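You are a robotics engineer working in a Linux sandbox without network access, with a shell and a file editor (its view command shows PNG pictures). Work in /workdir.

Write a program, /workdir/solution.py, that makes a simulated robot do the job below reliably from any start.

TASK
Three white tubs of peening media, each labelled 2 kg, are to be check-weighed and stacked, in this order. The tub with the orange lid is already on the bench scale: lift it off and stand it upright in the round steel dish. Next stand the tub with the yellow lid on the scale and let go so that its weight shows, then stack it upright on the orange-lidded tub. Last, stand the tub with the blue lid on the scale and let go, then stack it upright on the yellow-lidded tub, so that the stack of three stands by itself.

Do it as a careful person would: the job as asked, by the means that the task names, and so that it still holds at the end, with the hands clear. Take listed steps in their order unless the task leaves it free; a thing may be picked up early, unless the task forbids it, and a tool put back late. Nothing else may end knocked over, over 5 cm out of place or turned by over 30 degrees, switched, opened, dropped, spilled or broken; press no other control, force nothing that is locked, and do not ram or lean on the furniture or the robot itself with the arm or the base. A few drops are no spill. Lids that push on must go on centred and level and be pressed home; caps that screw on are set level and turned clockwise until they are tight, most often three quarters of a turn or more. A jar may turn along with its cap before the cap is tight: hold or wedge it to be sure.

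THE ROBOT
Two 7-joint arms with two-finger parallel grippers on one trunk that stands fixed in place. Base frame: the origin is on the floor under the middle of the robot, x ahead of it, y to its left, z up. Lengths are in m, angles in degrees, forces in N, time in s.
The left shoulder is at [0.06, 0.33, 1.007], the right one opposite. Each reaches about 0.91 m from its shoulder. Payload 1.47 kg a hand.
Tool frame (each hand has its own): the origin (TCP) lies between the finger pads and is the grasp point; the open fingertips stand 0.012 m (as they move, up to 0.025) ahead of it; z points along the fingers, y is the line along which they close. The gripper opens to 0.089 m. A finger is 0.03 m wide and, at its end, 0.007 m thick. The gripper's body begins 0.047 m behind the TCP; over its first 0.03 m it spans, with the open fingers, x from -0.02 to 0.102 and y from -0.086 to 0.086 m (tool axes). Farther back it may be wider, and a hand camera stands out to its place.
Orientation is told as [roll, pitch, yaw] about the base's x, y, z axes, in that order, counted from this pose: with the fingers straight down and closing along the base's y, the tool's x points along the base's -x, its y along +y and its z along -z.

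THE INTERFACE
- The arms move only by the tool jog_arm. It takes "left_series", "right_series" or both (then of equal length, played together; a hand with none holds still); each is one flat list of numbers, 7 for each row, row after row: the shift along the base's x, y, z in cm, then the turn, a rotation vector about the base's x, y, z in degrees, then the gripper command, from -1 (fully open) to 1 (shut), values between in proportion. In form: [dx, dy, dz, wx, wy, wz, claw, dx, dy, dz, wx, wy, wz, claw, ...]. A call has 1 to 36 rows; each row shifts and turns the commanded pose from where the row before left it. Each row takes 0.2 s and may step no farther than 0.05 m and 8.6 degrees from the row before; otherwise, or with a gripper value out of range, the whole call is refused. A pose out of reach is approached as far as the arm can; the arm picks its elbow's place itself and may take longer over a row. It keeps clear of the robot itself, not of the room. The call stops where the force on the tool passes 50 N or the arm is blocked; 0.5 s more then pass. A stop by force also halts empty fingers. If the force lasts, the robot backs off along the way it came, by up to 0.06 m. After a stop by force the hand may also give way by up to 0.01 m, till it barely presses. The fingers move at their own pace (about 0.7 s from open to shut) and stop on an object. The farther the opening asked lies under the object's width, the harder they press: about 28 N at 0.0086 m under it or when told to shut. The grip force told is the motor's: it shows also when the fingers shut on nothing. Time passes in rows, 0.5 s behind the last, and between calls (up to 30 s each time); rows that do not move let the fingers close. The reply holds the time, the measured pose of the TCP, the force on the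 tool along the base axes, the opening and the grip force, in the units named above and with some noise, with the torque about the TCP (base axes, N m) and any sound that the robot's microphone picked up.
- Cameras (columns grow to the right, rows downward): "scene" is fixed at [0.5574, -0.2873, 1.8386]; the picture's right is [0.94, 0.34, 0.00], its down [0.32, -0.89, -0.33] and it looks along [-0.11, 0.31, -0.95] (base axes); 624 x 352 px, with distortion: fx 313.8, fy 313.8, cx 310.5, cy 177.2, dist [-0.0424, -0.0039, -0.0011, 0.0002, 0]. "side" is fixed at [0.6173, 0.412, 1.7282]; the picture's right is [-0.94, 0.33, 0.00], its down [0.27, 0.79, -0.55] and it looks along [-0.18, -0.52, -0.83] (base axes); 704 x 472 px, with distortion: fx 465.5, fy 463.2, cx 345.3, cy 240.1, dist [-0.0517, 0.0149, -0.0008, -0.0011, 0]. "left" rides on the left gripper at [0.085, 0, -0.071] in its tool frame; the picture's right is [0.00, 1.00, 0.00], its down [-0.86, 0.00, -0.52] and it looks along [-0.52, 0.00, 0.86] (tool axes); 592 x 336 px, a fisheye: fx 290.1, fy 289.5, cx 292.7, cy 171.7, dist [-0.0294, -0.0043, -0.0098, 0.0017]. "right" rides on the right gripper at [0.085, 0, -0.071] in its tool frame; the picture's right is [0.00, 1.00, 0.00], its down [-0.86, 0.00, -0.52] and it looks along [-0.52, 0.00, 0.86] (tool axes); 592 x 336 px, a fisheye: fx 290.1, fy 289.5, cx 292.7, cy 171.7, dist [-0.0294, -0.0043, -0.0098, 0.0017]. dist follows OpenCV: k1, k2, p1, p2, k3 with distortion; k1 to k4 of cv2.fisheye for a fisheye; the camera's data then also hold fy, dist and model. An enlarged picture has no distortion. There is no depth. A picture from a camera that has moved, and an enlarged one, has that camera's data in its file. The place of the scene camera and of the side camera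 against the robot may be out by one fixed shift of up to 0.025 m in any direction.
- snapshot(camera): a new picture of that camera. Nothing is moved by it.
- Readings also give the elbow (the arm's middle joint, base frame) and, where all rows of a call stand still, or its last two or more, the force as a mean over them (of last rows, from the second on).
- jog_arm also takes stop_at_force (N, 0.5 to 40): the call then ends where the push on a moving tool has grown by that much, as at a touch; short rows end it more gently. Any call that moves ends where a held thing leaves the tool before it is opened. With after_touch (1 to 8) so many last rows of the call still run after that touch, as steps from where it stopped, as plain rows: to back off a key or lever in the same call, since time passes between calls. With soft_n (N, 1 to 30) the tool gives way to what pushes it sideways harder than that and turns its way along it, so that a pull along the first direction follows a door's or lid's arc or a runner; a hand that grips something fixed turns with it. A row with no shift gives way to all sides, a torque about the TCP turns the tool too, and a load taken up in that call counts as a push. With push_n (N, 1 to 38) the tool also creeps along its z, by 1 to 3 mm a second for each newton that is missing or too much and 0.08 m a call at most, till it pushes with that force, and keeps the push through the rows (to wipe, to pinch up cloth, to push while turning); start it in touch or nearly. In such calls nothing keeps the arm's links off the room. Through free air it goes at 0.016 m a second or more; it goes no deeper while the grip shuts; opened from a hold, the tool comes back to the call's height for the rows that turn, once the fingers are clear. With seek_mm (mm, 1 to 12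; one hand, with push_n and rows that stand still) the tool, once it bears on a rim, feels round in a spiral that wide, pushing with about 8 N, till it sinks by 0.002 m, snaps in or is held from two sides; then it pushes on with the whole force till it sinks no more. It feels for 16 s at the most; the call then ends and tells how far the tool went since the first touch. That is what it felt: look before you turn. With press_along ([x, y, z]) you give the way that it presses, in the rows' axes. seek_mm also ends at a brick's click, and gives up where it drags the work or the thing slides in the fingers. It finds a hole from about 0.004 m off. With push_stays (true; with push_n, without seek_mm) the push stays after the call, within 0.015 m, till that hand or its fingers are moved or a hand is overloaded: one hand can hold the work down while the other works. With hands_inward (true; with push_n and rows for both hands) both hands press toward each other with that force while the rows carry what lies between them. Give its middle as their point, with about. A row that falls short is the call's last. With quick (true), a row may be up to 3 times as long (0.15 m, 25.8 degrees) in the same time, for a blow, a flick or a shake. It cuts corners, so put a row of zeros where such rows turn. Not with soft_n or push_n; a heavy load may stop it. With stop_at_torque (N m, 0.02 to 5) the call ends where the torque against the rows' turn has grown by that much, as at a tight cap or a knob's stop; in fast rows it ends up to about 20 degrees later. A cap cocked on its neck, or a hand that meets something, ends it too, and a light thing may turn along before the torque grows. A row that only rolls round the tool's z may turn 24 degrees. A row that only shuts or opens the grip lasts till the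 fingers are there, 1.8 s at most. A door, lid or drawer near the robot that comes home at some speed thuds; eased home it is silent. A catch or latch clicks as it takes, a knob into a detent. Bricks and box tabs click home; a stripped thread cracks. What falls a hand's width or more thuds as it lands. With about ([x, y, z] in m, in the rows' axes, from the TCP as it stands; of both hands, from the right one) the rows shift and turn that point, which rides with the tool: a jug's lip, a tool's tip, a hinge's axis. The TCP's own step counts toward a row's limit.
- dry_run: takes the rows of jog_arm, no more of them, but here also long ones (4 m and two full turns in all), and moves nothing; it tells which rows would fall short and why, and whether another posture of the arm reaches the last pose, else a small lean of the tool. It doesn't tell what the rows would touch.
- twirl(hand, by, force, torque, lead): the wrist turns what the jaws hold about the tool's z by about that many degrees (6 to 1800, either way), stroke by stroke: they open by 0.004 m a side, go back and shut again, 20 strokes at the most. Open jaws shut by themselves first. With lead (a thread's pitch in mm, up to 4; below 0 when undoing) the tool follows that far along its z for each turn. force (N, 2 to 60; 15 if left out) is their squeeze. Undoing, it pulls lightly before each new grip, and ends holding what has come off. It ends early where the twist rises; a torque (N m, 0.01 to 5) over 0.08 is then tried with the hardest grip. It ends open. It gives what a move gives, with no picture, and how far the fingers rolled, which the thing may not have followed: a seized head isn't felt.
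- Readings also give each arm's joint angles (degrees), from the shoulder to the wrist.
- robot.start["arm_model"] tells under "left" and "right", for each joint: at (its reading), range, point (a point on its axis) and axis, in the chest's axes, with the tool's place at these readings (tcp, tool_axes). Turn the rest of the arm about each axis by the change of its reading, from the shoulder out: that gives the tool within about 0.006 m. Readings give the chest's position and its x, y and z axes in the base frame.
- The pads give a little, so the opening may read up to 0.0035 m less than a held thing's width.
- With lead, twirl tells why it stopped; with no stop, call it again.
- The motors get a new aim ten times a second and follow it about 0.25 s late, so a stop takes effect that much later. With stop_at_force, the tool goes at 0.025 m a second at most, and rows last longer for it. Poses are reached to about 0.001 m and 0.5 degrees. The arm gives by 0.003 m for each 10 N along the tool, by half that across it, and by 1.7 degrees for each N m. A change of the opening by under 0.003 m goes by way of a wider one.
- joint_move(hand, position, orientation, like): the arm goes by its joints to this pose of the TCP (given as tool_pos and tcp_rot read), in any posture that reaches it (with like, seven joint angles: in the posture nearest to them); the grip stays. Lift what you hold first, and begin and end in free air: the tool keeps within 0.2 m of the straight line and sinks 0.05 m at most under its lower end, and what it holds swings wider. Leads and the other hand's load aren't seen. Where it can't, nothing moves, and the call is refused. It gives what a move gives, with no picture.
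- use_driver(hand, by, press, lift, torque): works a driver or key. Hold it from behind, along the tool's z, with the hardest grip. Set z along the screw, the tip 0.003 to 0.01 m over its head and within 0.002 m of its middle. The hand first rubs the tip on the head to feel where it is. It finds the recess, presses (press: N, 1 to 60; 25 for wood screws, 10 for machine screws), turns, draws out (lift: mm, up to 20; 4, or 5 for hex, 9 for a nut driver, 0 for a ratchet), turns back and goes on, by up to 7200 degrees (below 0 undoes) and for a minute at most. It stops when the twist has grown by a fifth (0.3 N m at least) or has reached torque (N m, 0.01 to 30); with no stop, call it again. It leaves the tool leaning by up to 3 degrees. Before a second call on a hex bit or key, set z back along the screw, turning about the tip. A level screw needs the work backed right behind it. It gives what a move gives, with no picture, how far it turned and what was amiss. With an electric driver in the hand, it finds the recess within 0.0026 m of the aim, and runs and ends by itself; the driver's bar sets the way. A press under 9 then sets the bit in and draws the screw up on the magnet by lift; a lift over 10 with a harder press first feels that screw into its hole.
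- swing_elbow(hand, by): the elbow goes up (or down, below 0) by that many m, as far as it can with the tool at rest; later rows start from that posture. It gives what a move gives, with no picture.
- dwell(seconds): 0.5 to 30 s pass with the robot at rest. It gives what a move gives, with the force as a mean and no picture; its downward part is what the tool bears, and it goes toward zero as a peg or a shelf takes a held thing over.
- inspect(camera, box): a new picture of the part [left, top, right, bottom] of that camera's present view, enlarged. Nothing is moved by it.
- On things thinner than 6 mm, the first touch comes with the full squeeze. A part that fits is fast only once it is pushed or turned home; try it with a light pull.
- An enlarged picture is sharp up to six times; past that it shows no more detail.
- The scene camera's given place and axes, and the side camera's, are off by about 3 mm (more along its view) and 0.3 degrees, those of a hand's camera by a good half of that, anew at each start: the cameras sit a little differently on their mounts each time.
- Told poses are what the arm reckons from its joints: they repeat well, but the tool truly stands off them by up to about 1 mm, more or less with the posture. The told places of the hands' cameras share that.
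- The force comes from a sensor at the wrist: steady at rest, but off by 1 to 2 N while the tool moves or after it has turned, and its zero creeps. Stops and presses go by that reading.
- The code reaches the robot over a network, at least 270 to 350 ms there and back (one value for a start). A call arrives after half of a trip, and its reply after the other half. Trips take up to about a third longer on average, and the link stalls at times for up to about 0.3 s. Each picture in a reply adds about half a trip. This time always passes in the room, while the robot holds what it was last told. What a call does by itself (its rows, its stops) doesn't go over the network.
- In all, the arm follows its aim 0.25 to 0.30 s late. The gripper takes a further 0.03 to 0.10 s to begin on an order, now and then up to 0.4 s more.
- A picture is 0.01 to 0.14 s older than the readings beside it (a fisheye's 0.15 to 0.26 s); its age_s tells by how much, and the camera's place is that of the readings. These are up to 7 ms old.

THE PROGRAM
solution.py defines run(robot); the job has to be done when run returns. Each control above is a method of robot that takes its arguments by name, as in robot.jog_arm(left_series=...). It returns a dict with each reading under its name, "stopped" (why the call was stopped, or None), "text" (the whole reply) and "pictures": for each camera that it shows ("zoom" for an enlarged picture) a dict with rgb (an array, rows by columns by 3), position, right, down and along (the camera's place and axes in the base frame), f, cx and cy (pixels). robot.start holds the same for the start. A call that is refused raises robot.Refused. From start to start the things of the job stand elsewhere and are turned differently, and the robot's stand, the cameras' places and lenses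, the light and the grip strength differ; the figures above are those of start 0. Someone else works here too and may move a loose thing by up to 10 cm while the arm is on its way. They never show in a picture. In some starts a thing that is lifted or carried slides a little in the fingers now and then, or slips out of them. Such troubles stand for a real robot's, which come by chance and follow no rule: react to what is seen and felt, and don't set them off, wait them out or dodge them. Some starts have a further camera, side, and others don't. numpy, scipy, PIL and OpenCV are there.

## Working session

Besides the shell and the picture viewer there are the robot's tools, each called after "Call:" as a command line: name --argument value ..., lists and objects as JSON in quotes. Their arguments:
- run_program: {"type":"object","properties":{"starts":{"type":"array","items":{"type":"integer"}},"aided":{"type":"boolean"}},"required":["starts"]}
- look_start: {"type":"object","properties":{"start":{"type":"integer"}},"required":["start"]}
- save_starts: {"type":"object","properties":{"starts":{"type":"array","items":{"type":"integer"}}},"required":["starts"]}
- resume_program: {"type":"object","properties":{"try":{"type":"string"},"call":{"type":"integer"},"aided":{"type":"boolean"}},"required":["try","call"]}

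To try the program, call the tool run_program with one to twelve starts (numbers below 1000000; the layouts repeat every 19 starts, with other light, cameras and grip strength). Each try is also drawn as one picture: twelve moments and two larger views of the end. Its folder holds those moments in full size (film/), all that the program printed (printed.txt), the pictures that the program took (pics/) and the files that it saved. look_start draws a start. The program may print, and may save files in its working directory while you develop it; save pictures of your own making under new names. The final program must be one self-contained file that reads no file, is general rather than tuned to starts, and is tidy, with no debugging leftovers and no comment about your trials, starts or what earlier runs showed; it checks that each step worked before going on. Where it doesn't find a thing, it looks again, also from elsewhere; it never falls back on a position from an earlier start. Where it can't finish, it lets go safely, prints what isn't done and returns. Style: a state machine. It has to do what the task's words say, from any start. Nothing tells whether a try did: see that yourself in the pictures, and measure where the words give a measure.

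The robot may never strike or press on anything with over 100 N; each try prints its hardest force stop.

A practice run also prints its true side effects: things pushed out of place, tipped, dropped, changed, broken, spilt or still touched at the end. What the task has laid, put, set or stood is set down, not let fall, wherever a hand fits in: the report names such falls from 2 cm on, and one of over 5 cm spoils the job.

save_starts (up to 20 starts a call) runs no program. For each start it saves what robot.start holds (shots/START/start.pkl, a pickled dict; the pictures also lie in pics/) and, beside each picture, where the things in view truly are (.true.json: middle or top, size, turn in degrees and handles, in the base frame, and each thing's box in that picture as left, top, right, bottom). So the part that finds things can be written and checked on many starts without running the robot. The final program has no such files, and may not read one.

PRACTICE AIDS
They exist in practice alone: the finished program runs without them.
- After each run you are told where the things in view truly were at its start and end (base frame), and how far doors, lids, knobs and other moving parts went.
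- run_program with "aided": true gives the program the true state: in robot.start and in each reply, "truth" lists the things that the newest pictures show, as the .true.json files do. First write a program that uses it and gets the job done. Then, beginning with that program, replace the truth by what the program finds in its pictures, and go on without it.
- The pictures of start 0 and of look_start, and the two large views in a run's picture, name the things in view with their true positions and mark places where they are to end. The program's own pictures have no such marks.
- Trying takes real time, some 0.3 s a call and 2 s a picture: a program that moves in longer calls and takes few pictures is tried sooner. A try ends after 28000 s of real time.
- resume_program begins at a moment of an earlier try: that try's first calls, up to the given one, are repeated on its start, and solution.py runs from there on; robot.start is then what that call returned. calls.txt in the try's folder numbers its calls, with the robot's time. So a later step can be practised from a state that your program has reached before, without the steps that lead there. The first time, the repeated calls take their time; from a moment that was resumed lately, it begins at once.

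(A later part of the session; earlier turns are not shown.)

```bash
cd /workdir && cat src/d_hands.py src/c_plan.py
```

```text
# ---------------------------------------------------------------------------------------------
# Moving: both hands together, along a line of stances
# ---------------------------------------------------------------------------------------------

class Hands:
    """Turns stances into rows of jog_arm, and keeps the newest readings."""

    ROW_TIME = 0.2
    MOST_ROWS = 36
    EASY_POSTURE = [25, 0, -15, 85, 45, 88, -72]

    def __init__(self, robot, stance):
        self.robot = robot
        self.reading = robot.start
        self.claws = np.full(2, OPEN)
        self.stance = stance           # the stance last commanded
        self.aim = self.poses()        # the poses from which the next rows count
        self.trim = 0.0                # the left hand is held this much higher, the right one lower
        self.zero = np.zeros((2, 3))   # what the force sensors read with no load
        self.first_step = 0.0          # the step between the hands when they shut

    def poses(self):
        return [(np.array(self.reading[f"{hand}_tool_pos"]),
                 Rotation.from_euler("xyz", self.reading[f"{hand}_tcp_rot"], degrees=True).as_matrix() @ FINGERS_DOWN)
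                for hand in HANDS]

    def offsets(self, stance):
        """How far each hand is measured to be from its place in a stance."""
        return np.array([pose[0] - stance.pose(i)[0] for i, pose in enumerate(self.poses())])

    def centre(self):
        """Where the centre of the stance is measured to be."""
        return self.stance.centre + self.offsets(self.stance)[self.working()].mean(axis=0)

    def forces(self):
        return np.array([self.reading.get(f"{hand}_mean force", self.reading[f"{hand}_contact_force"])
                         for hand in HANDS]) - self.zero

    def loads(self):
        """The weight that each hand bears."""
        return -self.forces()[:, 2]

    def gaps(self):
        return np.array([self.reading[f"{hand}_finger_gap"] for hand in HANDS])

    def gripping(self):
        """Which of the hands are shut on a lid."""
        return (self.claws == SHUT) & (self.gaps() > 0.055)

    def working(self):
        """The hands whose places count: those that grip, if any do."""
        return self.gripping() | ~self.gripping().any()

    def step(self):
        """How much higher the left hand is than the right one."""
        return self.reading["left_tool_pos"][2] - self.reading["right_tool_pos"][2]

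    def slipping(self):
        """Whether a hand has slid far: out to where the lid is narrower, or up to its top."""
        return self.gaps().min() < 0.069 or abs(self.step() - self.first_step) > PAD_DEPTH

    def off_middle(self):
        """Where the lid's middle lies from the centre: toward the hand that holds it where it is wider."""
        left, right = self.gaps()
        return 0.66 * (left - right) * self.stance.line()

    def too_deep(self):
        """How much higher each hand should be, if it has shut on the tub's shoulder, which is wider than the lid."""
        return (self.gaps() > 0.0815) * (self.gaps() - 0.078)

    def hang(self):
        """The place over which the tub's middle hangs: toward the pads of the hand that bears more."""
        left, right = self.loads()
        share = np.clip((left - right) / TUB_WEIGHT, -1, 1)
        return self.centre() + 1.25 * (PAD_BACK + self.stance.spread) * share * self.stance.line()

    def wound_up(self, hand):
        """Whether this arm's shoulder has twisted far toward its limits, or its wrist has flipped over."""
        angles = self.reading[f"{hand}_joint angles"]
        return abs(angles[0]) + abs(angles[2]) > 175 or angles[5] < 0

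    def tare(self):
        self.zero = self.forces() + self.zero

    def targets(self, stance):
        return [(stance.pose(i)[0] + sign * self.trim * UP, stance.pose(i)[1]) for i, sign in enumerate((1, -1))]

    def rows(self, before, after):
        """The rows of both hands from one pair of poses to the next."""
        steps = np.array([[100 * (q - p), Rotation.from_matrix(s @ r.T).as_rotvec(degrees=True)]
                          for (p, r), (q, s) in zip(before, after)])
        count = 1 + int(np.max(np.linalg.norm(steps, axis=2) / [3.5, 8.0]))
        return [np.column_stack([steps.reshape(2, 6) / count, self.claws])] * count

    def send(self, stances, **options):
        """Go through these stances, a row for each.  Returns whether the hands got to the last."""
        line = [self.aim] + [self.targets(stance) for stance in stances]
        rows = np.array([row for pair in zip(line, line[1:]) for row in self.rows(*pair)])
        for first in range(0, len(rows), self.MOST_ROWS):
            left, right = rows[first:first + self.MOST_ROWS].transpose(1, 0, 2).reshape(2, -1).tolist()
            self.reading = self.robot.jog_arm(left_series=left, right_series=right, **options)
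            if self.reading["stopped"]:
                break
        misses = np.array([np.linalg.norm(pose[0] - target[0]) for pose, target in zip(self.poses(), line[-1])])
        miss = misses[self.working()].max()
        if self.reading["stopped"] or miss > 0.015:
            self.note_stop([self.stance, *stances])
            return False
        unloaded = np.all(self.claws == OPEN) and np.abs(self.forces()).max() < 4
        self.stance, self.aim = stances[-1], self.poses() if unloaded and miss > 0.0015 else line[-1]
        return True

    def note_stop(self, way):
        """Work out where on this way the hands were left: a touch leaves their aim on its line."""
        self.stance = min(in_steps(way, 0.001), key=lambda stance: np.sum(self.offsets(stance) ** 2))
        if "row's line" in (self.reading["stopped"] or ""):
            self.aim = self.targets(self.stance)
        else:
            stance = self.stance.at(self.centre())
            self.stance = replace(stance, aside=stance.aside + self.offsets(stance))
            self.aim, self.trim = self.poses(), 0.0

    def follow(self, way, speed, **options):
        """Go through these stances, starting and ending gently.  Returns whether the hands arrived."""
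        way = [self.stance, *way]
        marks = np.cumsum([0.0] + [a.distance(b) + 1e-9 for a, b in zip(way, way[1:])])
        calls = int(np.ceil(marks[-1] / (speed * self.ROW_TIME * (self.MOST_ROWS - 7))))
        for start, end in zip(np.arange(calls) * marks[-1] / calls, np.arange(1, calls + 1) * marks[-1] / calls):
            count = 2 + int(np.ceil((end - start) / (speed * self.ROW_TIME)))
            pace = np.minimum(np.minimum(np.arange(1, count + 1), np.arange(count, 0, -1)), 3)
            stances = []
            for mark in start + (end - start) * np.cumsum(pace) / pace.sum():
                k = min(np.searchsorted(marks, mark, side="right") - 1, len(way) - 2)
                stances.append(way[k].toward(way[k + 1], (mark - marks[k]) / (marks[k + 1] - marks[k])))
            if not self.send(stances + stances[-1:] * 3, **options):
                return False
        return True

    def hold(self, rows=4):
        self.send([self.stance] * rows)

    def wait(self, seconds):
        self.reading = self.robot.dwell(seconds=seconds)

    def unwind(self, stance):
        """Take the arms into this stance by their joints, in an easy posture."""
        for hand in sorted(HANDS, key=self.wound_up):
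            position, axes = stance.pose(HANDS.index(hand))
            orientation = Rotation.from_matrix(axes @ FINGERS_DOWN).as_euler("xyz", degrees=True)
            with suppress(self.robot.Refused):
                self.reading = self.robot.joint_move(hand=hand, position=position.tolist(),
                                                     orientation=orientation.tolist(), like=self.EASY_POSTURE)
        self.stance = stance
        self.stance, self.aim = stance.at(self.centre()), self.poses()

    def shut(self, which=(0, 1)):
        self.tare()
        self.claws[list(which)] = SHUT
        self.hold(6)
        self.first_step = self.step()

    def open(self, which=(0, 1)):
        self.claws[list(which)] = OPEN
        for _ in range(3):
            if self.gaps()[list(which)].min() < 0.087:
                self.hold(5)
        self.trim = 0.0

    def share_load(self):
        """Lower a hand that bears too much, and raise the other."""
        for _ in range(3):
            left, right = self.loads()
            if self.gripping().all() and not self.slipping() and max(left, right) > 0.9 * PAYLOAD:
                self.trim = np.clip(self.trim - np.clip(0.00025 * (left - right), -0.004, 0.004), -0.009, 0.009)
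                self.hold()

    def withdraw_empty(self):
        """Take away a hand that has all but lost the lid while the other holds it.  Returns whether there is one."""
        gaps = self.gaps()
        empty = ~self.gripping() | (gaps < gaps.max() - 0.012)
        if np.any(self.claws == OPEN) or empty.sum() != 1:
            return False
        i = int(np.argmax(empty))
        self.open([i])
        away = self.stance.hover().pose(i)[0] - self.stance.pose(i)[0]
        self.follow([replace(self.stance, aside=self.stance.aside + np.outer(empty, away))], 0.08)
        return True


# ---------------------------------------------------------------------------------------------
# Planning: how the two hands stand about a lid, and which ways are free and in reach
# ---------------------------------------------------------------------------------------------

PAD_CORNER = np.array([0.015, 0.0, 0.016])  # the pads' leading corner, in the tool frame
PAD_BACK = 0.0025                           # it bears this far short of the lid's diameter
PAD_DEPTH = 0.016                           # and at most this far under the lid's top
PINCH_DEPTH = 0.010                         # a hand that works alone pinches this far under it,
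PINCH_AHEAD = 0.005                         # and this far ahead of its TCP
HOVER_RISE, HOVER_SPREAD = 0.055, 0.025     # where the hands wait over a lid
CLEARANCE = 0.030                           # under a carried tub: the arms sag, and it may slide in the fingers


def box_points(x, y, z):
    axes = [np.linspace(lo, hi, int(np.ceil((hi - lo) / 0.018)) + 1) for lo, hi in (x, y, z)]
    return np.array([p for p in product(*axes) if any(v in (a[0], a[-1]) for v, a in zip(p, axes))])


def hand_outline():
    """Points on the outside of an open hand, its camera and its wrist, in the tool frame."""
    parts = [box_points((-0.056, -0.03), (-0.016, 0.016), (-0.116, -0.077)),
             box_points((0.05, 0.102), (-0.017, 0.017), (-0.098, -0.047))]
    for side in (-1, 1):
        parts.append(box_points((-0.015, 0.015), sorted((side * 0.044, side * 0.055)), (-0.035, 0.012)))
        parts.append(box_points((-0.012, 0.012), sorted((side * 0.05, side * 0.068)), (-0.045, -0.022)))
        parts.append(box_points((-0.007, 0.007), sorted((side * 0.07, side * 0.087)), (-0.075, -0.045)))
    for back in np.linspace(0.047, 0.15, 7):
        half = np.interp(back, (0.047, 0.15), (0.023, 0.038))
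        parts.append([(x, y, -back) for x in (-half, half) for y in np.linspace(-0.045, 0.045, 7)])
        parts.append([(x, y, -back) for x in (-0.018, 0, 0.018) for y in (-0.053, 0.053)])
    for back in np.arange(0.165, 0.30, 0.02):
        parts.append([0.043 * unit(a) - back * UP for a in range(0, 360, 30)])
    return np.vstack(parts)


def hand_pose(azimuth, tilt, spread):
    """The TCP, counted from the middle of a lid's top, and the tool's axes."""
    out, tilt = unit(azimuth), np.radians(tilt)
    z = -out * np.sin(tilt) - UP * np.cos(tilt)
    x = UP * np.sin(tilt) - out * np.cos(tilt)
    axes = np.column_stack([x, np.cross(z, x), z])
    depth = min(PAD_DEPTH, SHOULDER_DEPTH - 2 * PAD_CORNER[0] * np.sin(tilt))
    return (PAD_BACK + spread) * out - depth * UP - axes @ PAD_CORNER, axes


@dataclass(frozen=True)
class Stance:
    """Both hands about one point, the middle of a lid's top.

    Each hand lies toward its azimuth from that point, tilted from the vertical, with its camera
    on top and its fingers closing level.  spread draws the hands apart from where they grip, and
    aside takes a hand that has no part in the work out of the way.
    """
    centre: np.ndarray
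    azimuth: np.ndarray
    tilt: np.ndarray
    spread: float = 0.0
    aside: np.ndarray = field(default_factory=lambda: np.zeros((2, 3)))

    def pose(self, i):
        tcp, axes = hand_pose(self.azimuth[i], self.tilt[i], self.spread)
        return self.centre + self.aside[i] + tcp, axes

    def line(self):
        """The level direction from the right hand to the left one."""
        return unit(self.azimuth.mean() + 90)

    def at(self, centre):
        return replace(self, centre=np.array(centre, float))

    def shifted(self, by):
        return self.at(self.centre + by)

    def hover(self):
        return replace(self, centre=self.centre + HOVER_RISE * UP, spread=HOVER_SPREAD)

    def toward(self, other, share):
        return Stance(*(a + (b - a) * share for a, b in zip(vars(self).values(), vars(other).values())))

    def distance(self, other):
        """About how far the hands travel from here to there."""
        turn = np.hypot(other.azimuth - self.azimuth, other.tilt - self.tilt).max()
        shift = np.linalg.norm(other.centre + other.aside - self.centre - self.aside, axis=1).max()
        return shift + abs(other.spread - self.spread) + 0.004 * turn


def in_steps(way, step):
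    """The way through these stances, divided into steps that are at most so long."""
    return way[:1] + [a.toward(b, share) for a, b in zip(way, way[1:])
                      for share in np.linspace(0, 1, 1 + int(np.ceil(a.distance(b) / step)))[1:]]


@dataclass(frozen=True)
class Column:
    """An upright round obstacle."""
    top: np.ndarray
    radius: float

    def distance(self, points):
        out = np.hypot(points[..., 0] - self.top[0], points[..., 1] - self.top[1]) - self.radius
        over = points[..., 2] - self.top[2]
        return np.where((out > 0) & (over > 0), np.hypot(out, over), np.maximum(out, over))


def tub_columns(lid, axis=None):
    """The space that a tub takes up: standing or, with an axis given, fallen over."""
    if axis is None:
        return [Column(lid, LID_RADIUS), Column(lid - 0.028 * UP, TUB_RADIUS)]
    return [Column(lid - depth * axis + TUB_RADIUS * UP, TUB_RADIUS + 0.005) for depth in (0.03, 0.06, 0.09)]


class Planner:
    """Rates stances by their room to spare: distance to the obstacles, reach left in the arms, bend in the wrists."""

    HEADINGS = np.arange(45, 151, 5)   # the left hand's azimuths; the right hand's are their negatives
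    TILTS = np.arange(30, 56, 5)
    MOST_SKEW = 20                     # how far the hands may be from facing each other
    SKEW_COST = 1.5                    # with skew they grip off the lid's diameter, where it may squeeze out
    LEAST_FAN = 90                     # with a smaller sum of tilts, their cameras would meet
    AMPLE = 0.03                       # more room than this counts for nothing

    def __init__(self, start):
        self.outline = hand_outline()
        self.arms = []
        for hand in HANDS:
            model = start["arm_model"][hand]
            point, tcp = np.array(model["point"]), np.array(model["tcp"])
            along = np.array(model["tool_axes"][2])
            behind, fore = (tcp - point[5]) @ along, point[5] - point[3]
            self.arms.append(dict(
                shoulder=np.array(start["chest position"]) + point[1],
                upper=np.linalg.norm(point[3] - point[1]), fore=np.linalg.norm(fore),
                crank=np.arccos(abs(fore @ model["axis"][4]) / np.linalg.norm(fore)),
                behind=behind, offset=np.linalg.norm(tcp - point[5] - behind * along)))
        self.grid = []
        for sign in (1, -1):
            poses = [hand_pose(sign * a, t, 0.0) for a, t in product(self.HEADINGS, self.TILTS)]
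            outward = np.repeat([unit(sign * a) for a in self.HEADINGS], len(self.TILTS), axis=0)
            self.grid.append((np.array([p[0] for p in poses]), np.array([p[1] for p in poses]), outward))

    @staticmethod
    def bend(arm, knuckle, along):
        """The angle between the tool and the forearm, with the elbow up.  A straight wrist may flip over."""
        span = np.linalg.norm(knuckle - arm["shoulder"], axis=1, keepdims=True)
        out = (knuckle - arm["shoulder"]) / span
        over = (UP - out * out[:, 2:]) / np.sqrt(1 - out[:, 2:] ** 2)
        cosine = (span ** 2 + arm["fore"] ** 2 - arm["upper"] ** 2) / (2 * span * arm["fore"])
        dip = np.arccos(np.clip(cosine, -1, 1)) + arm["crank"]
        return np.degrees(np.arccos(np.sum(along * (out * np.cos(dip) - over * np.sin(dip)), axis=1).clip(-1, 1)))

    def hand_room(self, i, tcp, axes, obstacles):
        """The room of hand i at each of these poses."""
        arm, along = self.arms[i], axes[:, :, 2]
        knuckle = tcp - arm["behind"] * along
        inward = arm["shoulder"] - knuckle
        inward -= np.sum(inward * along, axis=1, keepdims=True) * along
        wrist = knuckle + arm["offset"] * inward / np.linalg.norm(inward, axis=1, keepdims=True)
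        reach = arm["upper"] + arm["fore"] - 0.008 - np.linalg.norm(wrist - arm["shoulder"], axis=1)
        room = np.minimum(reach, np.interp(self.bend(arm, knuckle, along), (12, 38), (0.002, self.AMPLE)))
        points = tcp[:, None] + self.outline @ axes.transpose(0, 2, 1)
        for obstacle in obstacles:
            room = np.minimum.reduce([room, obstacle.distance(points).min(axis=1), obstacle.distance(wrist) - 0.05])
        return room

    def rooms(self, way, obstacles):
        """The room at short steps along the way through these stances."""
        stances = in_steps(way, 0.015)
        return np.minimum(*(self.hand_room(i, *map(np.array, zip(*(s.pose(i) for s in stances))), obstacles)
                            for i in (0, 1)))

    def strain(self, room):
        return (np.maximum(self.AMPLE - room, 0) / 0.01) ** 3

    def grips(self):
        """Each way to hold a lid: the skew between the hands in heading steps, their tilts' indices, a cost."""
        steps = self.MOST_SKEW // 5
        for skew, (l, left), (r, right) in product(range(-steps, steps + 1), *[list(enumerate(self.TILTS))] * 2):
            if left + right >= self.LEAST_FAN:
                yield skew, l, r, 0.1 * skew ** 2 + 0.008 * (left - right) ** 2 + (max(left, right) > 50)

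    def stance(self, centre, heading, grip, spread=0.0):
        """Hands that do not quite face each other stand further apart, or their fingers would meet on one side."""
        left, skew = self.HEADINGS[heading], 5.0 * grip[0]
        return Stance(np.array(centre, float), np.array([left, left - 180 - skew]),
                      self.TILTS[list(grip[1:3])].astype(float), max(spread, 0.0004 * (abs(skew) - 5)))

    def strains(self, centre, spread, grips, obstacles):
        """The strain of each grip at each heading, at one place."""
        rooms = [self.hand_room(i, centre + tcp + spread * outward, axes, obstacles).reshape(len(self.HEADINGS), -1)
                 for i, (tcp, axes, outward) in enumerate(self.grid)]
        skew, left, right = np.array([grip[:3] for grip in grips]).T[:, :, None]
        heading = np.arange(len(self.HEADINGS))[None]
        facing = (180 - 2 * self.HEADINGS[0]) // 5 - heading + skew
        known = (facing >= 0) & (facing < len(self.HEADINGS))
        room = np.minimum(rooms[0][heading, left], rooms[1][np.where(known, facing, 0), right])
        return self.strain(np.where(known, room, -1.0))

    def view(self, centre, spread, obstacles):
        """The easiest stance for looking: about this point or, for want of room, before and above it."""
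        grips = list(self.grips())
        for back in np.arange(0, 0.25, 0.03):
            point = centre + back * np.array([-1.0, -centre[1], 0.8])
            cost = self.strains(point, spread, grips, obstacles) + np.array([grip[3] for grip in grips])[:, None]
            if cost.min() < self.strain(0.005):
                break
        grip, heading = np.unravel_index(np.argmin(cost + 1e-3 * (self.HEADINGS - 95) ** 2), cost.shape)
        return self.stance(point, heading, grips[grip], spread)

    @staticmethod
    def routes(source, goal, obstacles, bench):
        """Lines for the lid to follow from source to goal: straight, or bowed toward the robot or round a thing."""
        def height(a, b):
            line = np.linspace(a, b, 40)[:, :2]
            under = [o.top[2] for o in obstacles
                     if np.hypot(*(line - o.top[:2]).T).min() < o.radius + TUB_RADIUS + 0.01]
            return max([bench + SCALE_HEIGHT] + under) + TUB_HEIGHT + CLEARANCE

        bows = [[], [source - [0.04, 0, 0]], [source - [0.04, 0, 0], goal - [0.04, 0, 0]]]
        across = np.cross(goal - source, UP) * np.sign(goal[1] - source[1])
        for o in obstacles:
            if (o.top[1] - source[1]) * (o.top[1] - goal[1]) < 0 and apart(o.top, goal) > 0.05:
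                radius = (o.radius + TUB_RADIUS + 0.012) / np.cos(np.radians(15))
                arc = [o.top + radius * unit(a * np.sign(source[1] - goal[1])) for a in range(105, 256, 30)]
                bows.append([p for p in arc if (p - source) @ across < 0 and (p - source)[1] * (p - goal)[1] < 0])
        for bow in bows:
            corners = [source, *bow, goal]
            legs = [height(a, b) for a, b in zip(corners, corners[1:])]
            heights = np.maximum([source[2] + CLEARANCE, *legs], [*legs, goal[2] + CLEARANCE])
            corners = [source] + [at_height(c, z) for c, z in zip(corners, heights)] + [goal]
            line = [source]
            for a, b in zip(corners, corners[1:]):
                line += list(np.linspace(a, b, 1 + int(np.ceil(np.linalg.norm(b - a) / 0.075)))[1:])
            yield line

    def carry(self, source, goal, obstacles, bench):
        """The best stances in which to take a lid from source to goal, and their least room."""
        grips = list(self.grips())
        turning = 0.03 * (np.arange(len(self.HEADINGS))[None] - np.arange(len(self.HEADINGS))[:, None]) ** 2
        turning += 0.1 * (turning > 0)
        hovers = [self.strains(end + HOVER_RISE * UP, HOVER_SPREAD, grips, obstacles) for end in (source, goal)]
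        best = None
        grip_costs = np.array([grip[3] + self.SKEW_COST * max(abs(grip[0]) - 1, 0) ** 2 for grip in grips])
        for line in self.routes(source, goal, obstacles, bench):
            cost = hovers[0] + grip_costs[:, None]
            came_from = []
            for k, centre in enumerate(line):
                straight = k in (0, 1, len(line) - 1)
                options = cost[:, None, :] + (np.where(turning > 0, np.inf, 0) if straight else turning)
                came_from.append(options.argmin(axis=2))
                cost = options.min(axis=2) + self.strains(centre, 0.0, grips, obstacles)
            cost = cost + hovers[1]
            grip, heading = np.unravel_index(np.argmin(cost), cost.shape)
            effort = cost[grip, heading] + sum(np.linalg.norm(b - a) * (5 + 200 * (a[2] - bench - TUB_HEIGHT))
                                               for a, b in zip(line, line[1:]))
            way = []
            for centre, earlier in zip(line[::-1], came_from[::-1]):
                way.insert(0, self.stance(centre, heading, grips[grip]))
                heading = earlier[grip, heading]
            if best is None or effort < best[0]:
                best = effort, way
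        way = best[1]
        return way, self.rooms([way[0].hover(), *way, way[-1].hover()], obstacles).min()

    def single(self, path, attitudes, parked, obstacles):
        """The hand that can best take its pinch along a path alone, the stances for that, and their least room.

        attitudes are the azimuths and tilts that will do.  The other hand stays parked.
        """
        options = []
        for (i, side), (azimuth, tilt) in product(enumerate((1, -1)), attitudes):
            heading, works = (side * azimuth + 90) % 360 - 90, np.arange(2) == i
            if -10 <= heading <= 190:
                stance = replace(parked, azimuth=np.where(works, side * heading, parked.azimuth),
                                 tilt=np.where(works, tilt, parked.tilt))
                tcp, axes = stance.pose(i)
                way = [replace(stance, aside=np.outer(works, point - tcp - PINCH_AHEAD * axes[:, 2]))
                       for point in (path[0] + 1.5 * HOVER_RISE * UP, *path, path[-1] + HOVER_RISE * UP)]
                room = self.rooms(way, obstacles).min()
                options.append((self.strain(room) - 10 * side * path[0][1] + 0.01 * abs(heading - 90), i, way, room))
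        return min(options, key=lambda option: option[0])[1:]

    def transit(self, here, there, obstacles):
        """A way for the empty hands from one stance to another."""
        ways = [[here, there]]
        for rise, back in product((0.0, 0.04, 0.08, 0.14), (0.0, 0.05, 0.1, 0.16)):
            height = max(here.centre[2], there.centre[2]) + rise
            first, second = (s.at(at_height(s.centre, height) - [back, 0, 0]) for s in (here, there))
            ways += [[here, first, second, there], [here, first, first.at(second.centre), second, there]]
        return min(ways, key=lambda way: np.sum(self.strain(self.rooms(way, obstacles)) + 0.15))
```

```bash
cd /workdir && cat src/a_head.py src/b_see.py src/b_tilt.py
```

```text
"""Check-weigh three 2 kg tubs and stack them in the steel dish.

A tub is heavier than one hand's payload and its body is wider than the gripper opens, so both
hands pinch its lid side by side and share the weight.  The program is a state machine (see Job).
Lengths are in m, angles in degrees and forces in N; places are in the base frame.
"""
from collections import Counter
from contextlib import suppress
from dataclasses import dataclass, field, replace
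from itertools import product

import cv2
import numpy as np
from scipy.optimize import least_squares
from scipy.spatial.transform import Rotation
from scipy.special import expit

HANDS = ("left", "right")
UP = np.array([0.0, 0.0, 1.0])
FINGERS_DOWN = np.diag([-1.0, 1.0, -1.0])
OPEN, SHUT = -1.0, 1.0

TUB_HEIGHT = 0.120
TUB_RADIUS = 0.048
TUB_WEIGHT = 20.3
LID_RADIUS = 0.0404
LID_BAND = 0.020
SHOULDER_DEPTH = 0.036   # from this far under the lid's top, a tub has its full width
DISH_RADIUS = 0.074
DISH_HEIGHT = 0.042
DISH_FLOOR = 0.014
SCALE_HEIGHT = 0.018
SCALE_SIZE = np.array([0.218, 0.168])
SCALE_BUTTON = np.array([-0.086, -0.056, 0.002])
PAYLOAD = 14.4


def unit(azimuth):
    a = np.radians(azimuth)
    return np.array([np.cos(a), np.sin(a), 0.0])


def apart(a, b):
    """Horizontal distance between two places."""
    return float(np.hypot(a[0] - b[0], a[1] - b[1]))


def at_height(place, z):
    return np.array([place[0], place[1], z])


# ---------------------------------------------------------------------------------------------
# Seeing: the lids by their colour and outline, the dish and the scale by their edges
# ---------------------------------------------------------------------------------------------

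LID_HUES = {"orange": (5, 27), "yellow": (34, 64), "blue": (206, 232)}
WORKSPACE = np.array([[0.28, -0.60, 0.80], [0.85, 0.60, 1.35]])


class View:
    """A picture of a hand's fisheye camera."""

    def __init__(self, picture):
        self.position = np.array(picture["position"], float)
        self.axes = np.array([picture["right"], picture["down"], picture["along"]], float)
        self.matrix = np.array([[picture["f"], 0, picture["cx"]], [0, picture["fy"], picture["cy"]], [0, 0, 1]])
        self.dist = np.array(picture["dist"], float)
        rgb = cv2.GaussianBlur(np.asarray(picture["rgb"], np.float32) / 255, (0, 0), 0.8)
        _, saturation, value = cv2.split(cv2.cvtColor(rgb, cv2.COLOR_RGB2HSV))
        greys = rgb[(saturation < 0.4) & (value > 0.2) & (value < 0.9)]
        self.rgb = rgb / np.median(greys / greys.mean(axis=1, keepdims=True), axis=0)
        self.hsv = cv2.cvtColor(self.rgb, cv2.COLOR_RGB2HSV)
        self.masks = {colour: self.mask(*hues) for colour, hues in LID_HUES.items()}

    def pixels(self, points):
        local = (points - self.position) @ self.axes.T
        out = np.hypot(local[..., 0], local[..., 1]) + 1e-12
        angle = np.arctan2(out, local[..., 2])
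        bent = angle * np.polyval([*self.dist[::-1], 1], angle ** 2)
        pixels = local[..., :2] * (bent / out)[..., None] * self.matrix.diagonal()[:2] + self.matrix[:2, 2]
        return np.where(angle[..., None] < 1.03, pixels, -100.0).astype(np.float32)

    def rays(self, pixels):
        flat = cv2.fisheye.undistortPoints(np.array(pixels, float)[None], self.matrix, self.dist)[0]
        rays = np.column_stack([flat, np.ones(len(flat))]) @ self.axes
        return rays / np.linalg.norm(rays, axis=1, keepdims=True)

    def sample(self, image, points):
        """An image's values at a grid of points in space; nan where they are out of view."""
        return cv2.remap(image.astype(np.float32), self.pixels(points), None, cv2.INTER_LINEAR,
                         borderValue=(np.nan,) * 3)

    def mask(self, low, high):
        hue, saturation, value = cv2.split(self.hsv)
        chroma = saturation * value * ((hue > low) & (hue < high) & (saturation > 0.33) & (value > 0.12))
        mask = chroma > 0.4 * cv2.dilate(chroma, np.ones((5, 5), np.uint8))
        return cv2.morphologyEx(mask.astype(np.uint8), cv2.MORPH_OPEN, np.ones((3, 3), np.uint8))

    def patches(self, colour):
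        """For each patch of a lid's colour: rays through it and round it, and which of them go through it.

        The top of a blue lid that stands on edge looks dark and nearly grey, and is taken in as well.
        """
        hue, saturation, value = cv2.split(self.hsv)
        dim = (colour == "blue") & (np.abs(hue - np.mean(LID_HUES[colour])) < 18) & (saturation > 0.16) & (value < 0.42)
        mask = self.masks[colour] | cv2.morphologyEx(dim.astype(np.uint8), cv2.MORPH_OPEN, np.ones((4, 4), np.uint8))
        _, labels, stats, _ = cv2.connectedComponentsWithStats(mask)
        for label in np.flatnonzero(stats[1:, 4] > 300) + 1:
            corner, size = stats[label, :2], stats[label, 2:4]
            (left, top), (right, bottom) = np.clip([corner - 12, corner + size + 12], 0, mask.shape[::-1])
            step = 1 + size.max() // 30
            rows, columns = np.mgrid[top:bottom:step, left:right:step].reshape(2, -1)
            yield self.position, self.rays(np.column_stack([columns, rows])), labels[rows, columns] == label

    def outlines(self, colour):
        """The rays along the outline of each patch of a lid's colour."""
        mask = self.masks[colour]
        found = []
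        for contour in cv2.findContours(mask, cv2.RETR_EXTERNAL, cv2.CHAIN_APPROX_NONE)[0]:
            points = contour[:, 0]
            points = points[np.all((points > 1) & (points < np.array(mask.shape[::-1]) - 2), axis=1)]
            if len(points) > 50 and cv2.contourArea(contour) > 300:
                rays = self.rays(points[::1 + len(points) // 150])
                found += [rays] if rays[:, 2].max() < -0.2 else []
        return found


def lid_misses(lid, eye, rays):
    """Where each ray passes nearest to the axis of a lid, counted from that axis."""
    slope = rays[:, :2] / -rays[:, 2:]
    start = eye[:2] + slope * (eye[2] - lid[2]) - lid[:2]
    depth = np.clip(-np.sum(start * slope, axis=1) / (np.sum(slope ** 2, axis=1) + 1e-9), 0, LID_BAND)
    return start + slope * depth[:, None]


def fit_lid(guess, eye, rays, free):
    """The lid that an outline follows best.  Only a free one may change its height."""
    def lid(values):
        return np.array([*values, guess[2]][:3])

    def residuals(values):
        return np.linalg.norm(lid_misses(lid(values), eye, rays), axis=1) - LID_RADIUS

    values = guess[:3 if free else 2]
    for scale in (0.004, 0.001):
        values = least_squares(residuals, values, loss="cauchy", f_scale=scale, x_scale=0.01, max_nfev=30).x
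    return lid(values)


def lid_support(lid, view, rays, colour):
    """The share of a lid's rim that an outline follows; 0 if the patch is not such a lid."""
    misses = lid_misses(lid, view.position, rays)
    off = np.linalg.norm(misses, axis=1) - LID_RADIUS
    slack = 0.001 + 0.004 * np.linalg.norm(lid - view.position)
    on_rim = misses[np.abs(off) < slack]
    share = len(np.unique(np.degrees(np.arctan2(on_rim[:, 1], on_rim[:, 0])) // 15)) / 24
    top = lid + np.array([[r * LID_RADIUS * unit(a) for a in range(0, 360, 15)] for r in (0.2, 0.45, 0.65, 0.85)])
    coloured = view.sample(view.masks[colour], top) > 0.5
    _, saturation, value = np.moveaxis(view.sample(view.hsv, top), -1, 0)
    bare = np.mean(~coloured & (value > 0.4) & (saturation < 0.22))
    glare = 0.05 + 0.7 * max(share - 0.7, 0)
    return share if coloured.mean() > 0.4 and bare < glare and np.mean(off > 3 * slack) < 0.2 else 0.0


def find_lid(views, colour, height=None, least=0.7):
    """The middle of the top of an upright tub's lid, or None.  least is the share of its rim that must show."""
    free = height is None
    sightings = []
    for view in views:
        for rays in view.outlines(colour):
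            aim = rays.mean(axis=0) / np.linalg.norm(rays.mean(axis=0))
            size = np.percentile(np.arccos(np.clip(rays @ aim, -1, 1)), 75)
            distance = LID_RADIUS / np.tan(size) if free else (height - view.position[2]) / aim[2]
            lid = fit_lid(view.position + distance * aim, view.position, rays, free)
            if np.all((lid > WORKSPACE[0]) & (lid < WORKSPACE[1])):
                support = lid_support(lid, view, rays, colour)
                if support > least:
                    sightings.append((support, lid))
    if not sightings:
        return None
    best = max(sightings, key=lambda sighting: sighting[0])[1]
    return np.mean([lid for _, lid in sightings if np.linalg.norm(lid - best) < 0.02], axis=0)


def ray_gaps(eye, rays, middle, axis, radius, length=0.0):
    """How far each ray passes outside a cylinder."""
    miss = np.cross(rays, np.cross(eye - middle, rays))
    cosine = rays @ axis
    sine = np.sqrt(1.000001 - cosine ** 2)
    along = np.abs(miss @ axis) / sine
    across = np.sqrt(np.abs(np.sum(miss ** 2, axis=1) - along ** 2))
    x = np.cos(np.linspace(0, np.pi / 2, 10))[:, None]
    y = x[::-1]
    return np.max((along - sine * length / 2) * x + across * y - radius * np.hypot(cosine * x, y), axis=0)


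def tub_pose(values):
    return values[:3], Rotation.from_rotvec([*values[3:], 0.0]).apply(UP)


def lid_shows(values, eye, rays, blur):
    """How far each ray sees a lid in this pose, from 0 to 1.  Seen from its foot, the tub hides a part of it."""
    (lid, axis), band = tub_pose(values), 0.9 * LID_BAND
    gap = ray_gaps(eye, rays, lid - band / 2 * axis, axis, LID_RADIUS, band)
    tub = np.minimum(ray_gaps(eye, rays, lid - band * axis, axis, LID_RADIUS),
                     ray_gaps(eye, rays, lid - SHOULDER_DEPTH * axis, axis, TUB_RADIUS))
    return expit(-gap / blur) * np.where(rays @ axis > 0, expit(tub / blur), 1.0)


def find_tipped(views, colour):
    """The middle of a lid's top and the axis of its tub, however that leans or lies.  Both views must show it."""
    def misfit(values, patches, blur):
        return np.concatenate([lid_shows(values, eye, rays, blur) - inside for eye, rays, inside in patches])

    best, least = (None, UP), 0.36
    for pair in product(*(view.patches(colour) for view in views)):
        eyes, aims = np.array([(eye, rays[inside].mean(axis=0)) for eye, rays, inside in pair]).transpose(1, 0, 2)
        ends = eyes + aims * np.linalg.lstsq(aims.T * [1, -1], eyes[1] - eyes[0], rcond=None)[0][:, None]
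        if np.linalg.norm(ends[0] - ends[1]) > 0.03 or np.any((ends < WORKSPACE[0]) | (ends > WORKSPACE[1])):
            continue
        for turn in [np.zeros(2)] + [1.5 * unit(a)[:2] for a in range(0, 360, 60)]:
            values = np.array([*ends.mean(axis=0) - 0.01 * np.linalg.norm(turn) * UP, *turn])
            for blur in (0.002, 0.0007):
                values = least_squares(misfit, values, args=(pair, blur), x_scale=[0.01] * 3 + [0.3] * 2, max_nfev=12).x
            error = max(np.abs(misfit(values, [patch], 0.0002)).sum() / patch[2].sum() for patch in pair)
            if error < least and tub_pose(values)[1][2] > -0.35:
                best, least = tub_pose(values), error
    return best
```

```bash
cd /workdir && ls runs | tail -15; ls runs/054_start106 runs/054_start106/pics | head -100; cat runs/054_start106/calls.txt | cut -c1-150 | sed -n 150,260p; cat cs.py; cat mk.sh
```

```text
053_start75
053_start76
053_start77
054_start101
054_start102
054_start103
054_start104
054_start105
054_start106
054_start107
054_start108
054_start109
054_start110
054_start111
054_start112
runs/054_start106:
calls.txt
film
film.png
pics
printed.txt
solution.py

runs/054_start106/pics:
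000_left.json
000_left.png
000_right.json
000_right.png
000_scene.json
000_scene.png
000_side.json
000_side.png
004_left.json
004_left.png
005_right.json
005_right.png
008_left.json
008_left.png
009_right.json
009_right.png
012_left.json
012_left.png
013_right.json
013_right.png
015_left.json
015_left.png
016_right.json
016_right.png
021_left.json
021_left.png
022_right.json
022_right.png
027_left.json
027_left.png
028_right.json
028_right.png
031_left.json
031_left.png
032_right.json
032_right.png
044_left.json
044_left.png
045_right.json
045_right.png
048_left.json
048_left.png
049_right.json
049_right.png
052_left.json
052_left.png
053_right.json
053_right.png
055_left.json
055_left.png
057_right.json
057_right.png
061_left.json
061_left.png
062_right.json
062_right.png
070_left.json
070_left.png
071_right.json
071_right.png
074_left.json
074_left.png
075_right.json
075_right.png
086_left.json
086_left.png
087_right.json
087_right.png
090_left.json
090_left.png
091_right.json
091_right.png
093_left.json
093_left.png
094_right.json
094_right.png
098_left.json
098_left.png
099_right.json
099_right.png
104_left.json
104_left.png
106_right.json
106_right.png
108_left.json
108_left.png
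109_right.json
109_right.png
118_left.json
118_left.png
119_right.json
150 323.8 s jog_arm
151 325.8 s jog_arm
152 327.9 s jog_arm
153 331.0 s jog_arm
154 335.9 s jog_arm
155 337.6 s jog_arm
156 339.9 s jog_arm
157 341.8 s jog_arm
158 345.5 s jog_arm
159 345.8 s snapshot
160 346.4 s snapshot
161 350.2 s jog_arm
162 350.6 s snapshot
163 351.1 s snapshot
164 357.2 s jog_arm
165 357.5 s snapshot
166 358.1 s snapshot
167 366.6 s jog_arm
168 366.9 s snapshot
169 367.4 s snapshot
170 371.1 s jog_arm
171 371.4 s snapshot
172 371.9 s snapshot
173 374.2 s jog_arm
174 378.8 s jog_arm
175 382.3 s jog_arm
176 382.6 s snapshot
177 383.1 s snapshot
178 391.7 s jog_arm
179 392.0 s snapshot
180 392.5 s snapshot
181 400.8 s jog_arm
182 401.1 s snapshot
183 401.6 s snapshot
184 403.9 s jog_arm
185 408.5 s jog_arm
186 411.9 s jog_arm
187 412.3 s snapshot
188 412.8 s snapshot
189 421.0 s jog_arm
190 421.4 s snapshot
191 421.9 s snapshot
192 430.2 s jog_arm
193 430.6 s snapshot
194 431.2 s snapshot
195 433.4 s jog_arm
196 438.0 s jog_arm
197 441.5 s jog_arm
198 441.9 s snapshot
199 442.4 s snapshot
200 450.5 s jog_arm
201 450.8 s snapshot
202 451.4 s snapshot
203 459.5 s jog_arm
204 459.9 s snapshot
205 460.4 s snapshot
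206 462.7 s jog_arm
207 467.3 s jog_arm
208 470.8 s jog_arm
209 471.1 s snapshot
210 471.6 s snapshot
211 479.9 s jog_arm
212 480.2 s snapshot
213 480.8 s snapshot
214 489.3 s jog_arm
215 489.6 s snapshot
216 490.1 s snapshot
217 492.4 s jog_arm
218 497.7 s jog_arm
219 498.1 s snapshot
220 498.6 s snapshot
221 500.8 s jog_arm
222 503.3 s jog_arm
223 504.6 s jog_arm
224 506.9 s jog_arm
225 509.4 s jog_arm
226 512.0 s jog_arm
227 514.4 s jog_arm
228 517.1 s jog_arm
229 521.1 s jog_arm
230 523.4 s jog_arm
231 526.2 s jog_arm
232 528.3 s jog_arm
233 530.9 s jog_arm
234 534.8 s jog_arm
235 539.0 s jog_arm
236 541.0 s jog_arm
237 543.1 s jog_arm
238 545.2 s jog_arm
239 547.2 s jog_arm
240 551.1 s jog_arm
241 554.7 s jog_arm
242 555.1 s snapshot
243 555.6 s snapshot
244 562.1 s jog_arm
245 562.4 s snapshot
246 562.9 s snapshot
247 571.4 s jog_arm
248 571.7 s snapshot
249 572.2 s snapshot
250 574.5 s jog_arm
251 579.8 s jog_arm
252 580.1 s snapshot
253 580.6 s snapshot
254 583.5 s jog_arm
255 586.2 s jog_arm
256 590.5 s jog_arm
257 594.8 s jog_arm
258 596.4 s jog_arm
259 600.5 s jog_arm
260 602.2 s jog_arm
import sys,glob
from PIL import Image,ImageDraw
# cs.py out run:from:to ...  prints call durations and makes a sheet of the left/right pictures
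out=sys.argv[1]; tiles=[]
for a in sys.argv[2:]:
    r,lo,hi=a.split(':'); lo,hi=int(lo),int(hi); d='runs/'+r
    calls=[l.split() for l in open(d+'/calls.txt')]; t=[0]+[float(c[1]) for c in calls]
    print(r,' '.join(f"{'#'+c[0]+'S' if c[3]=='snapshot' else round(t[i+1]-t[i],1)}" for i,c in enumerate(calls) if lo<=int(c[0])<=hi and not(c[3]=='snapshot' and calls[i-1][3]=='snapshot')))
    snaps=[int(c[0]) for c in calls if c[3]=='snapshot']; fs=[f for f in sorted(glob.glob(d+'/pics/*.png')) if not f.split('/')[-1].startswith('000')]
    for k in range(0,len(fs),2):
        if lo<=snaps[k]<=hi:
            im=Image.open(fs[k]).convert('RGB').resize((296,168)); ImageDraw.Draw(im).text((3,3),f'{r[9:]} #{snaps[k]}',fill=(0,255,0)); tiles.append(im)
W=5; sheet=Image.new('RGB',(296*W,168*((len(tiles)+W-1)//W)))
for i,im in enumerate(tiles): sheet.paste(im,(296*(i%W),168*(i//W)))
sheet.save(out)
#!/bin/bash
cd /workdir
cat src/a_head.py src/b_see.py src/b_tilt.py src/b_shape.py src/c_plan.py src/d_hands.py src/e_job.py > final.py
if [ "$1" = dev ]; then cat final.py src/z_dev.py > solution.py; else cp final.py solution.py; fi
python3 -c "import ast;ast.parse(open('solution.py').read())" && wc -l solution.py
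```

```bash
cd /workdir && python3 cs.py pics/s106_a.png 054_start106:120:225 && ls runs/054_start106/pics | sed -n 100,140p | tr '\n' ' '; cat src/z_dev.py; cat tl.py
```

```text
054_start106 2.0 2.1 3.7 2.8 #124S 9.2 #127S 8.4 #130S 2.3 5.3 #134S 2.5 2.7 5.0 1.7 1.6 3.9 #142S 4.1 #145S 2.3 2.1 1.6 2.1 2.0 2.1 3.1 4.9 1.7 2.3 1.9 3.7 #159S 3.8 #162S 6.1 #165S 8.5 #168S 3.7 #171S 2.3 4.6 3.5 #176S 8.6 #179S 8.3 #182S 2.3 4.6 3.4 #187S 8.2 #190S 8.3 #193S 2.2 4.6 3.5 #198S 8.1 #201S 8.1 #204S 2.3 4.6 3.5 #209S 8.3 #212S 8.5 #215S 2.3 5.3 #219S 2.2 2.5 1.3 2.3 2.5
126_right.png 128_left.json 128_left.png 129_right.json 129_right.png 133_left.json 133_left.png 134_right.json 134_right.png 138_left.json 138_left.png 139_right.json 139_right.png 142_left.json 142_left.png 143_right.json 143_right.png 153_left.json 153_left.png 154_right.json 154_right.png 157_left.json 157_left.png 158_right.json 158_right.png 160_left.json 160_left.png 161_right.json 161_right.png 165_left.json 165_left.png 166_right.json 166_right.png 174_left.json 174_left.png 175_right.json 175_right.png 177_left.json 177_left.png 178_right.json 178_right.png 

# ---- development logging ----
def _dev():
    import json, builtins, traceback
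    NAMES={'coarse steel shot tub':'orange','fine steel shot tub':'yellow','ceramic bead tub':'blue','steel parts dish':'dish','bench scale':'scale'}
    G={}
    def log(*a):
        builtins.print(*a,file=G['f'],flush=True)
    def mm(v): return None if v is None else [int(round(x*1000)) for x in v]
    class Proxy:
        def __init__(s,r): s._r=r; s.start=r.start; s.Refused=r.Refused; s.n=0; s.truth(r.start)
        def truth(s,r):
            for t in r.get('truth',[]):
                k=NAMES.get(t['name'])
                if k:
                    p=np.array([*t['centre'][:2],t['foot_top_z'][1]]); old=G['W'].get(k); G['W'][k]=p; G['tilt'][k]=t.get('tilt')
                    j=G.get('job')
                    if old is not None and j and np.linalg.norm(old-p)>0.004 and not (k==j.tub and (j.hands.claws==SHUT).any()): log('   !! MOVED',k,mm(old),mm(p),'tilt',t.get('tilt'))
        def __getattr__(s,name):
            f=getattr(s._r,name)
            def g(**kw):
                r=f(**kw); s.n+=1; j=G.get('job'); s.truth(r)
                if name=='snapshot':
                    G['looks'].append(dict(tag=G['state']+' '+str(j.tub if G['state'] not in('check_goal',) else j.support),cam=kw['camera'],W={k:list(v) for k,v in G['W'].items()},centre=list(j.hands.stance.centre),n=s.n))
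                else:
                    h=j.hands; fo=(np.array([r.get(f"{x}_mean force", r[f"{x}_contact_force"]) for x in HANDS])-h.zero).round(1).tolist()
                    tcp=np.mean([r[f'{x}_tool_pos'] for x in HANDS],axis=0)
                    extra=[l for l in r['text'].split('\n') if l and not l.startswith(('left_','right_','left joints','right joints','clock','chest','stopped','truth','stops so far'))]
                    held=f"true {mm(G['W'][j.tub])} tilt {G['tilt'][j.tub]}" if (h.claws==SHUT).any() and 'truth' in r else ''
                    G['J'].append([s.n,G['state'],r['left_joint angles'],r['right_joint angles'],r['left_tool_pos'],r['right_tool_pos'],r['left_elbow'],r['right_elbow'],dict(F=[r.get(f'{x}_mean force', r[f'{x}_contact_force']) for x in HANDS],T=[r[f'{x}_wrist_torque'] for x in HANDS],shut=bool((h.claws==SHUT).all()),true=list(G['W'].get(j.tub,[])),tilt=G['tilt'].get(j.tub),line=list(h.stance.line()),centre=list(h.centre()),raw=[t for t in r.get('truth',[]) if NAMES.get(t['name'])==j.tub])])
                    log(f"    #{s.n} t={r['clock']} tcp{mm(tcp)} F{fo} gap {r['left_finger_gap']} {r['right_finger_gap']} trim {h.trim*1000:.1f} {held} {(r['stopped'] or '')[:75]} {str(extra)[:150] if extra else ''}")
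                return r
            return g
    def wrap(name):
        f=getattr(Job,name)
        def g(s,*a,**k):
            G['state']=name; G['seq'].append(name)
            log(name,s.tub,s.support,'done',s.done,*((s.way[0].azimuth,s.way[0].tilt,len(s.way)) if name=='grip' else ()))
            before=dict(s.scene.places); r=f(s,*a,**k)
            for key,p in s.scene.places.items():
                if key not in before or np.abs(before[key]-p).max()>1e-6: log('   sees',key,mm(p),'err',mm(p-G['W'][key]) if key in G['W'] else '')
            return r
        setattr(Job,name,g)
    for n in 'begin search next_step check_goal approach grip lift carry go_on turn_back lower release verify finish let_go_safely make_room put_back stand_up'.split():
        if hasattr(Job,n): wrap(n)
    def run(robot):
        G.update(f=open('log.txt','w'),W={},tilt={},looks=[],J=[],state='',seq=[])
        p=Proxy(robot); G['job']=j=Job(p)
        try: j.run()
        except Exception: log(traceback.format_exc()); builtins.print(traceback.format_exc()[-600:])
        json.dump(G['looks'],open('log.json','w')); json.dump(G['J'],open('joints.json','w'))
        builtins.print('tries',[j.tries[k] for k in range(6)],dict(j.misses),{k:G['seq'].count(k) for k in('search','turn_back','stand_up','make_room') if k in G['seq']},'t',j.hands.reading['clock'])
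    return run
run=_dev()
import sys,glob,re,json,numpy as np
exec(open('final.py').read())
from data import *
from multiprocessing import Pool
def one(d):
    calls=[l.split() for l in open(d+'/calls.txt')]
    snaps=[(int(c[0]),float(c[1])) for c in calls if c[3]=='snapshot']
    fs=[f for f in sorted(glob.glob(d+'/pics/*.png')) if not f.split('/')[-1].startswith('000')]
    assert len(fs)==len(snaps),(len(fs),len(snaps))
    ev=[(float(c[1]),f"[{c[3]}]") for c in calls if c[3] in('dwell',)]
    last={}
    for k in range(0,len(fs),2):
        v=[View(loadpic(f)) for f in fs[k:k+2]]
        mid=np.mean([x.position for x in v],axis=0); sep=np.linalg.norm(v[0].position-v[1].position)
        for c in LID_HUES:
            p=find_lid(v,c)
            if p is not None and apart(p,mid)<.14 and (c not in last or np.linalg.norm(p-last[c])>.009):
                last[c]=p; ev.append((snaps[k][1],f"#{snaps[k][0]}{c[0]}({p[0]*1e3:.0f},{p[1]*1e3:.0f},{p[2]*1e3:.0f})"))
    return d[5:]+' '+' '.join(e[1] for e in sorted(ev))
for r in Pool(2).map(one,sorted(x for a in sys.argv[1:] for x in glob.glob(a))): print(r)
```

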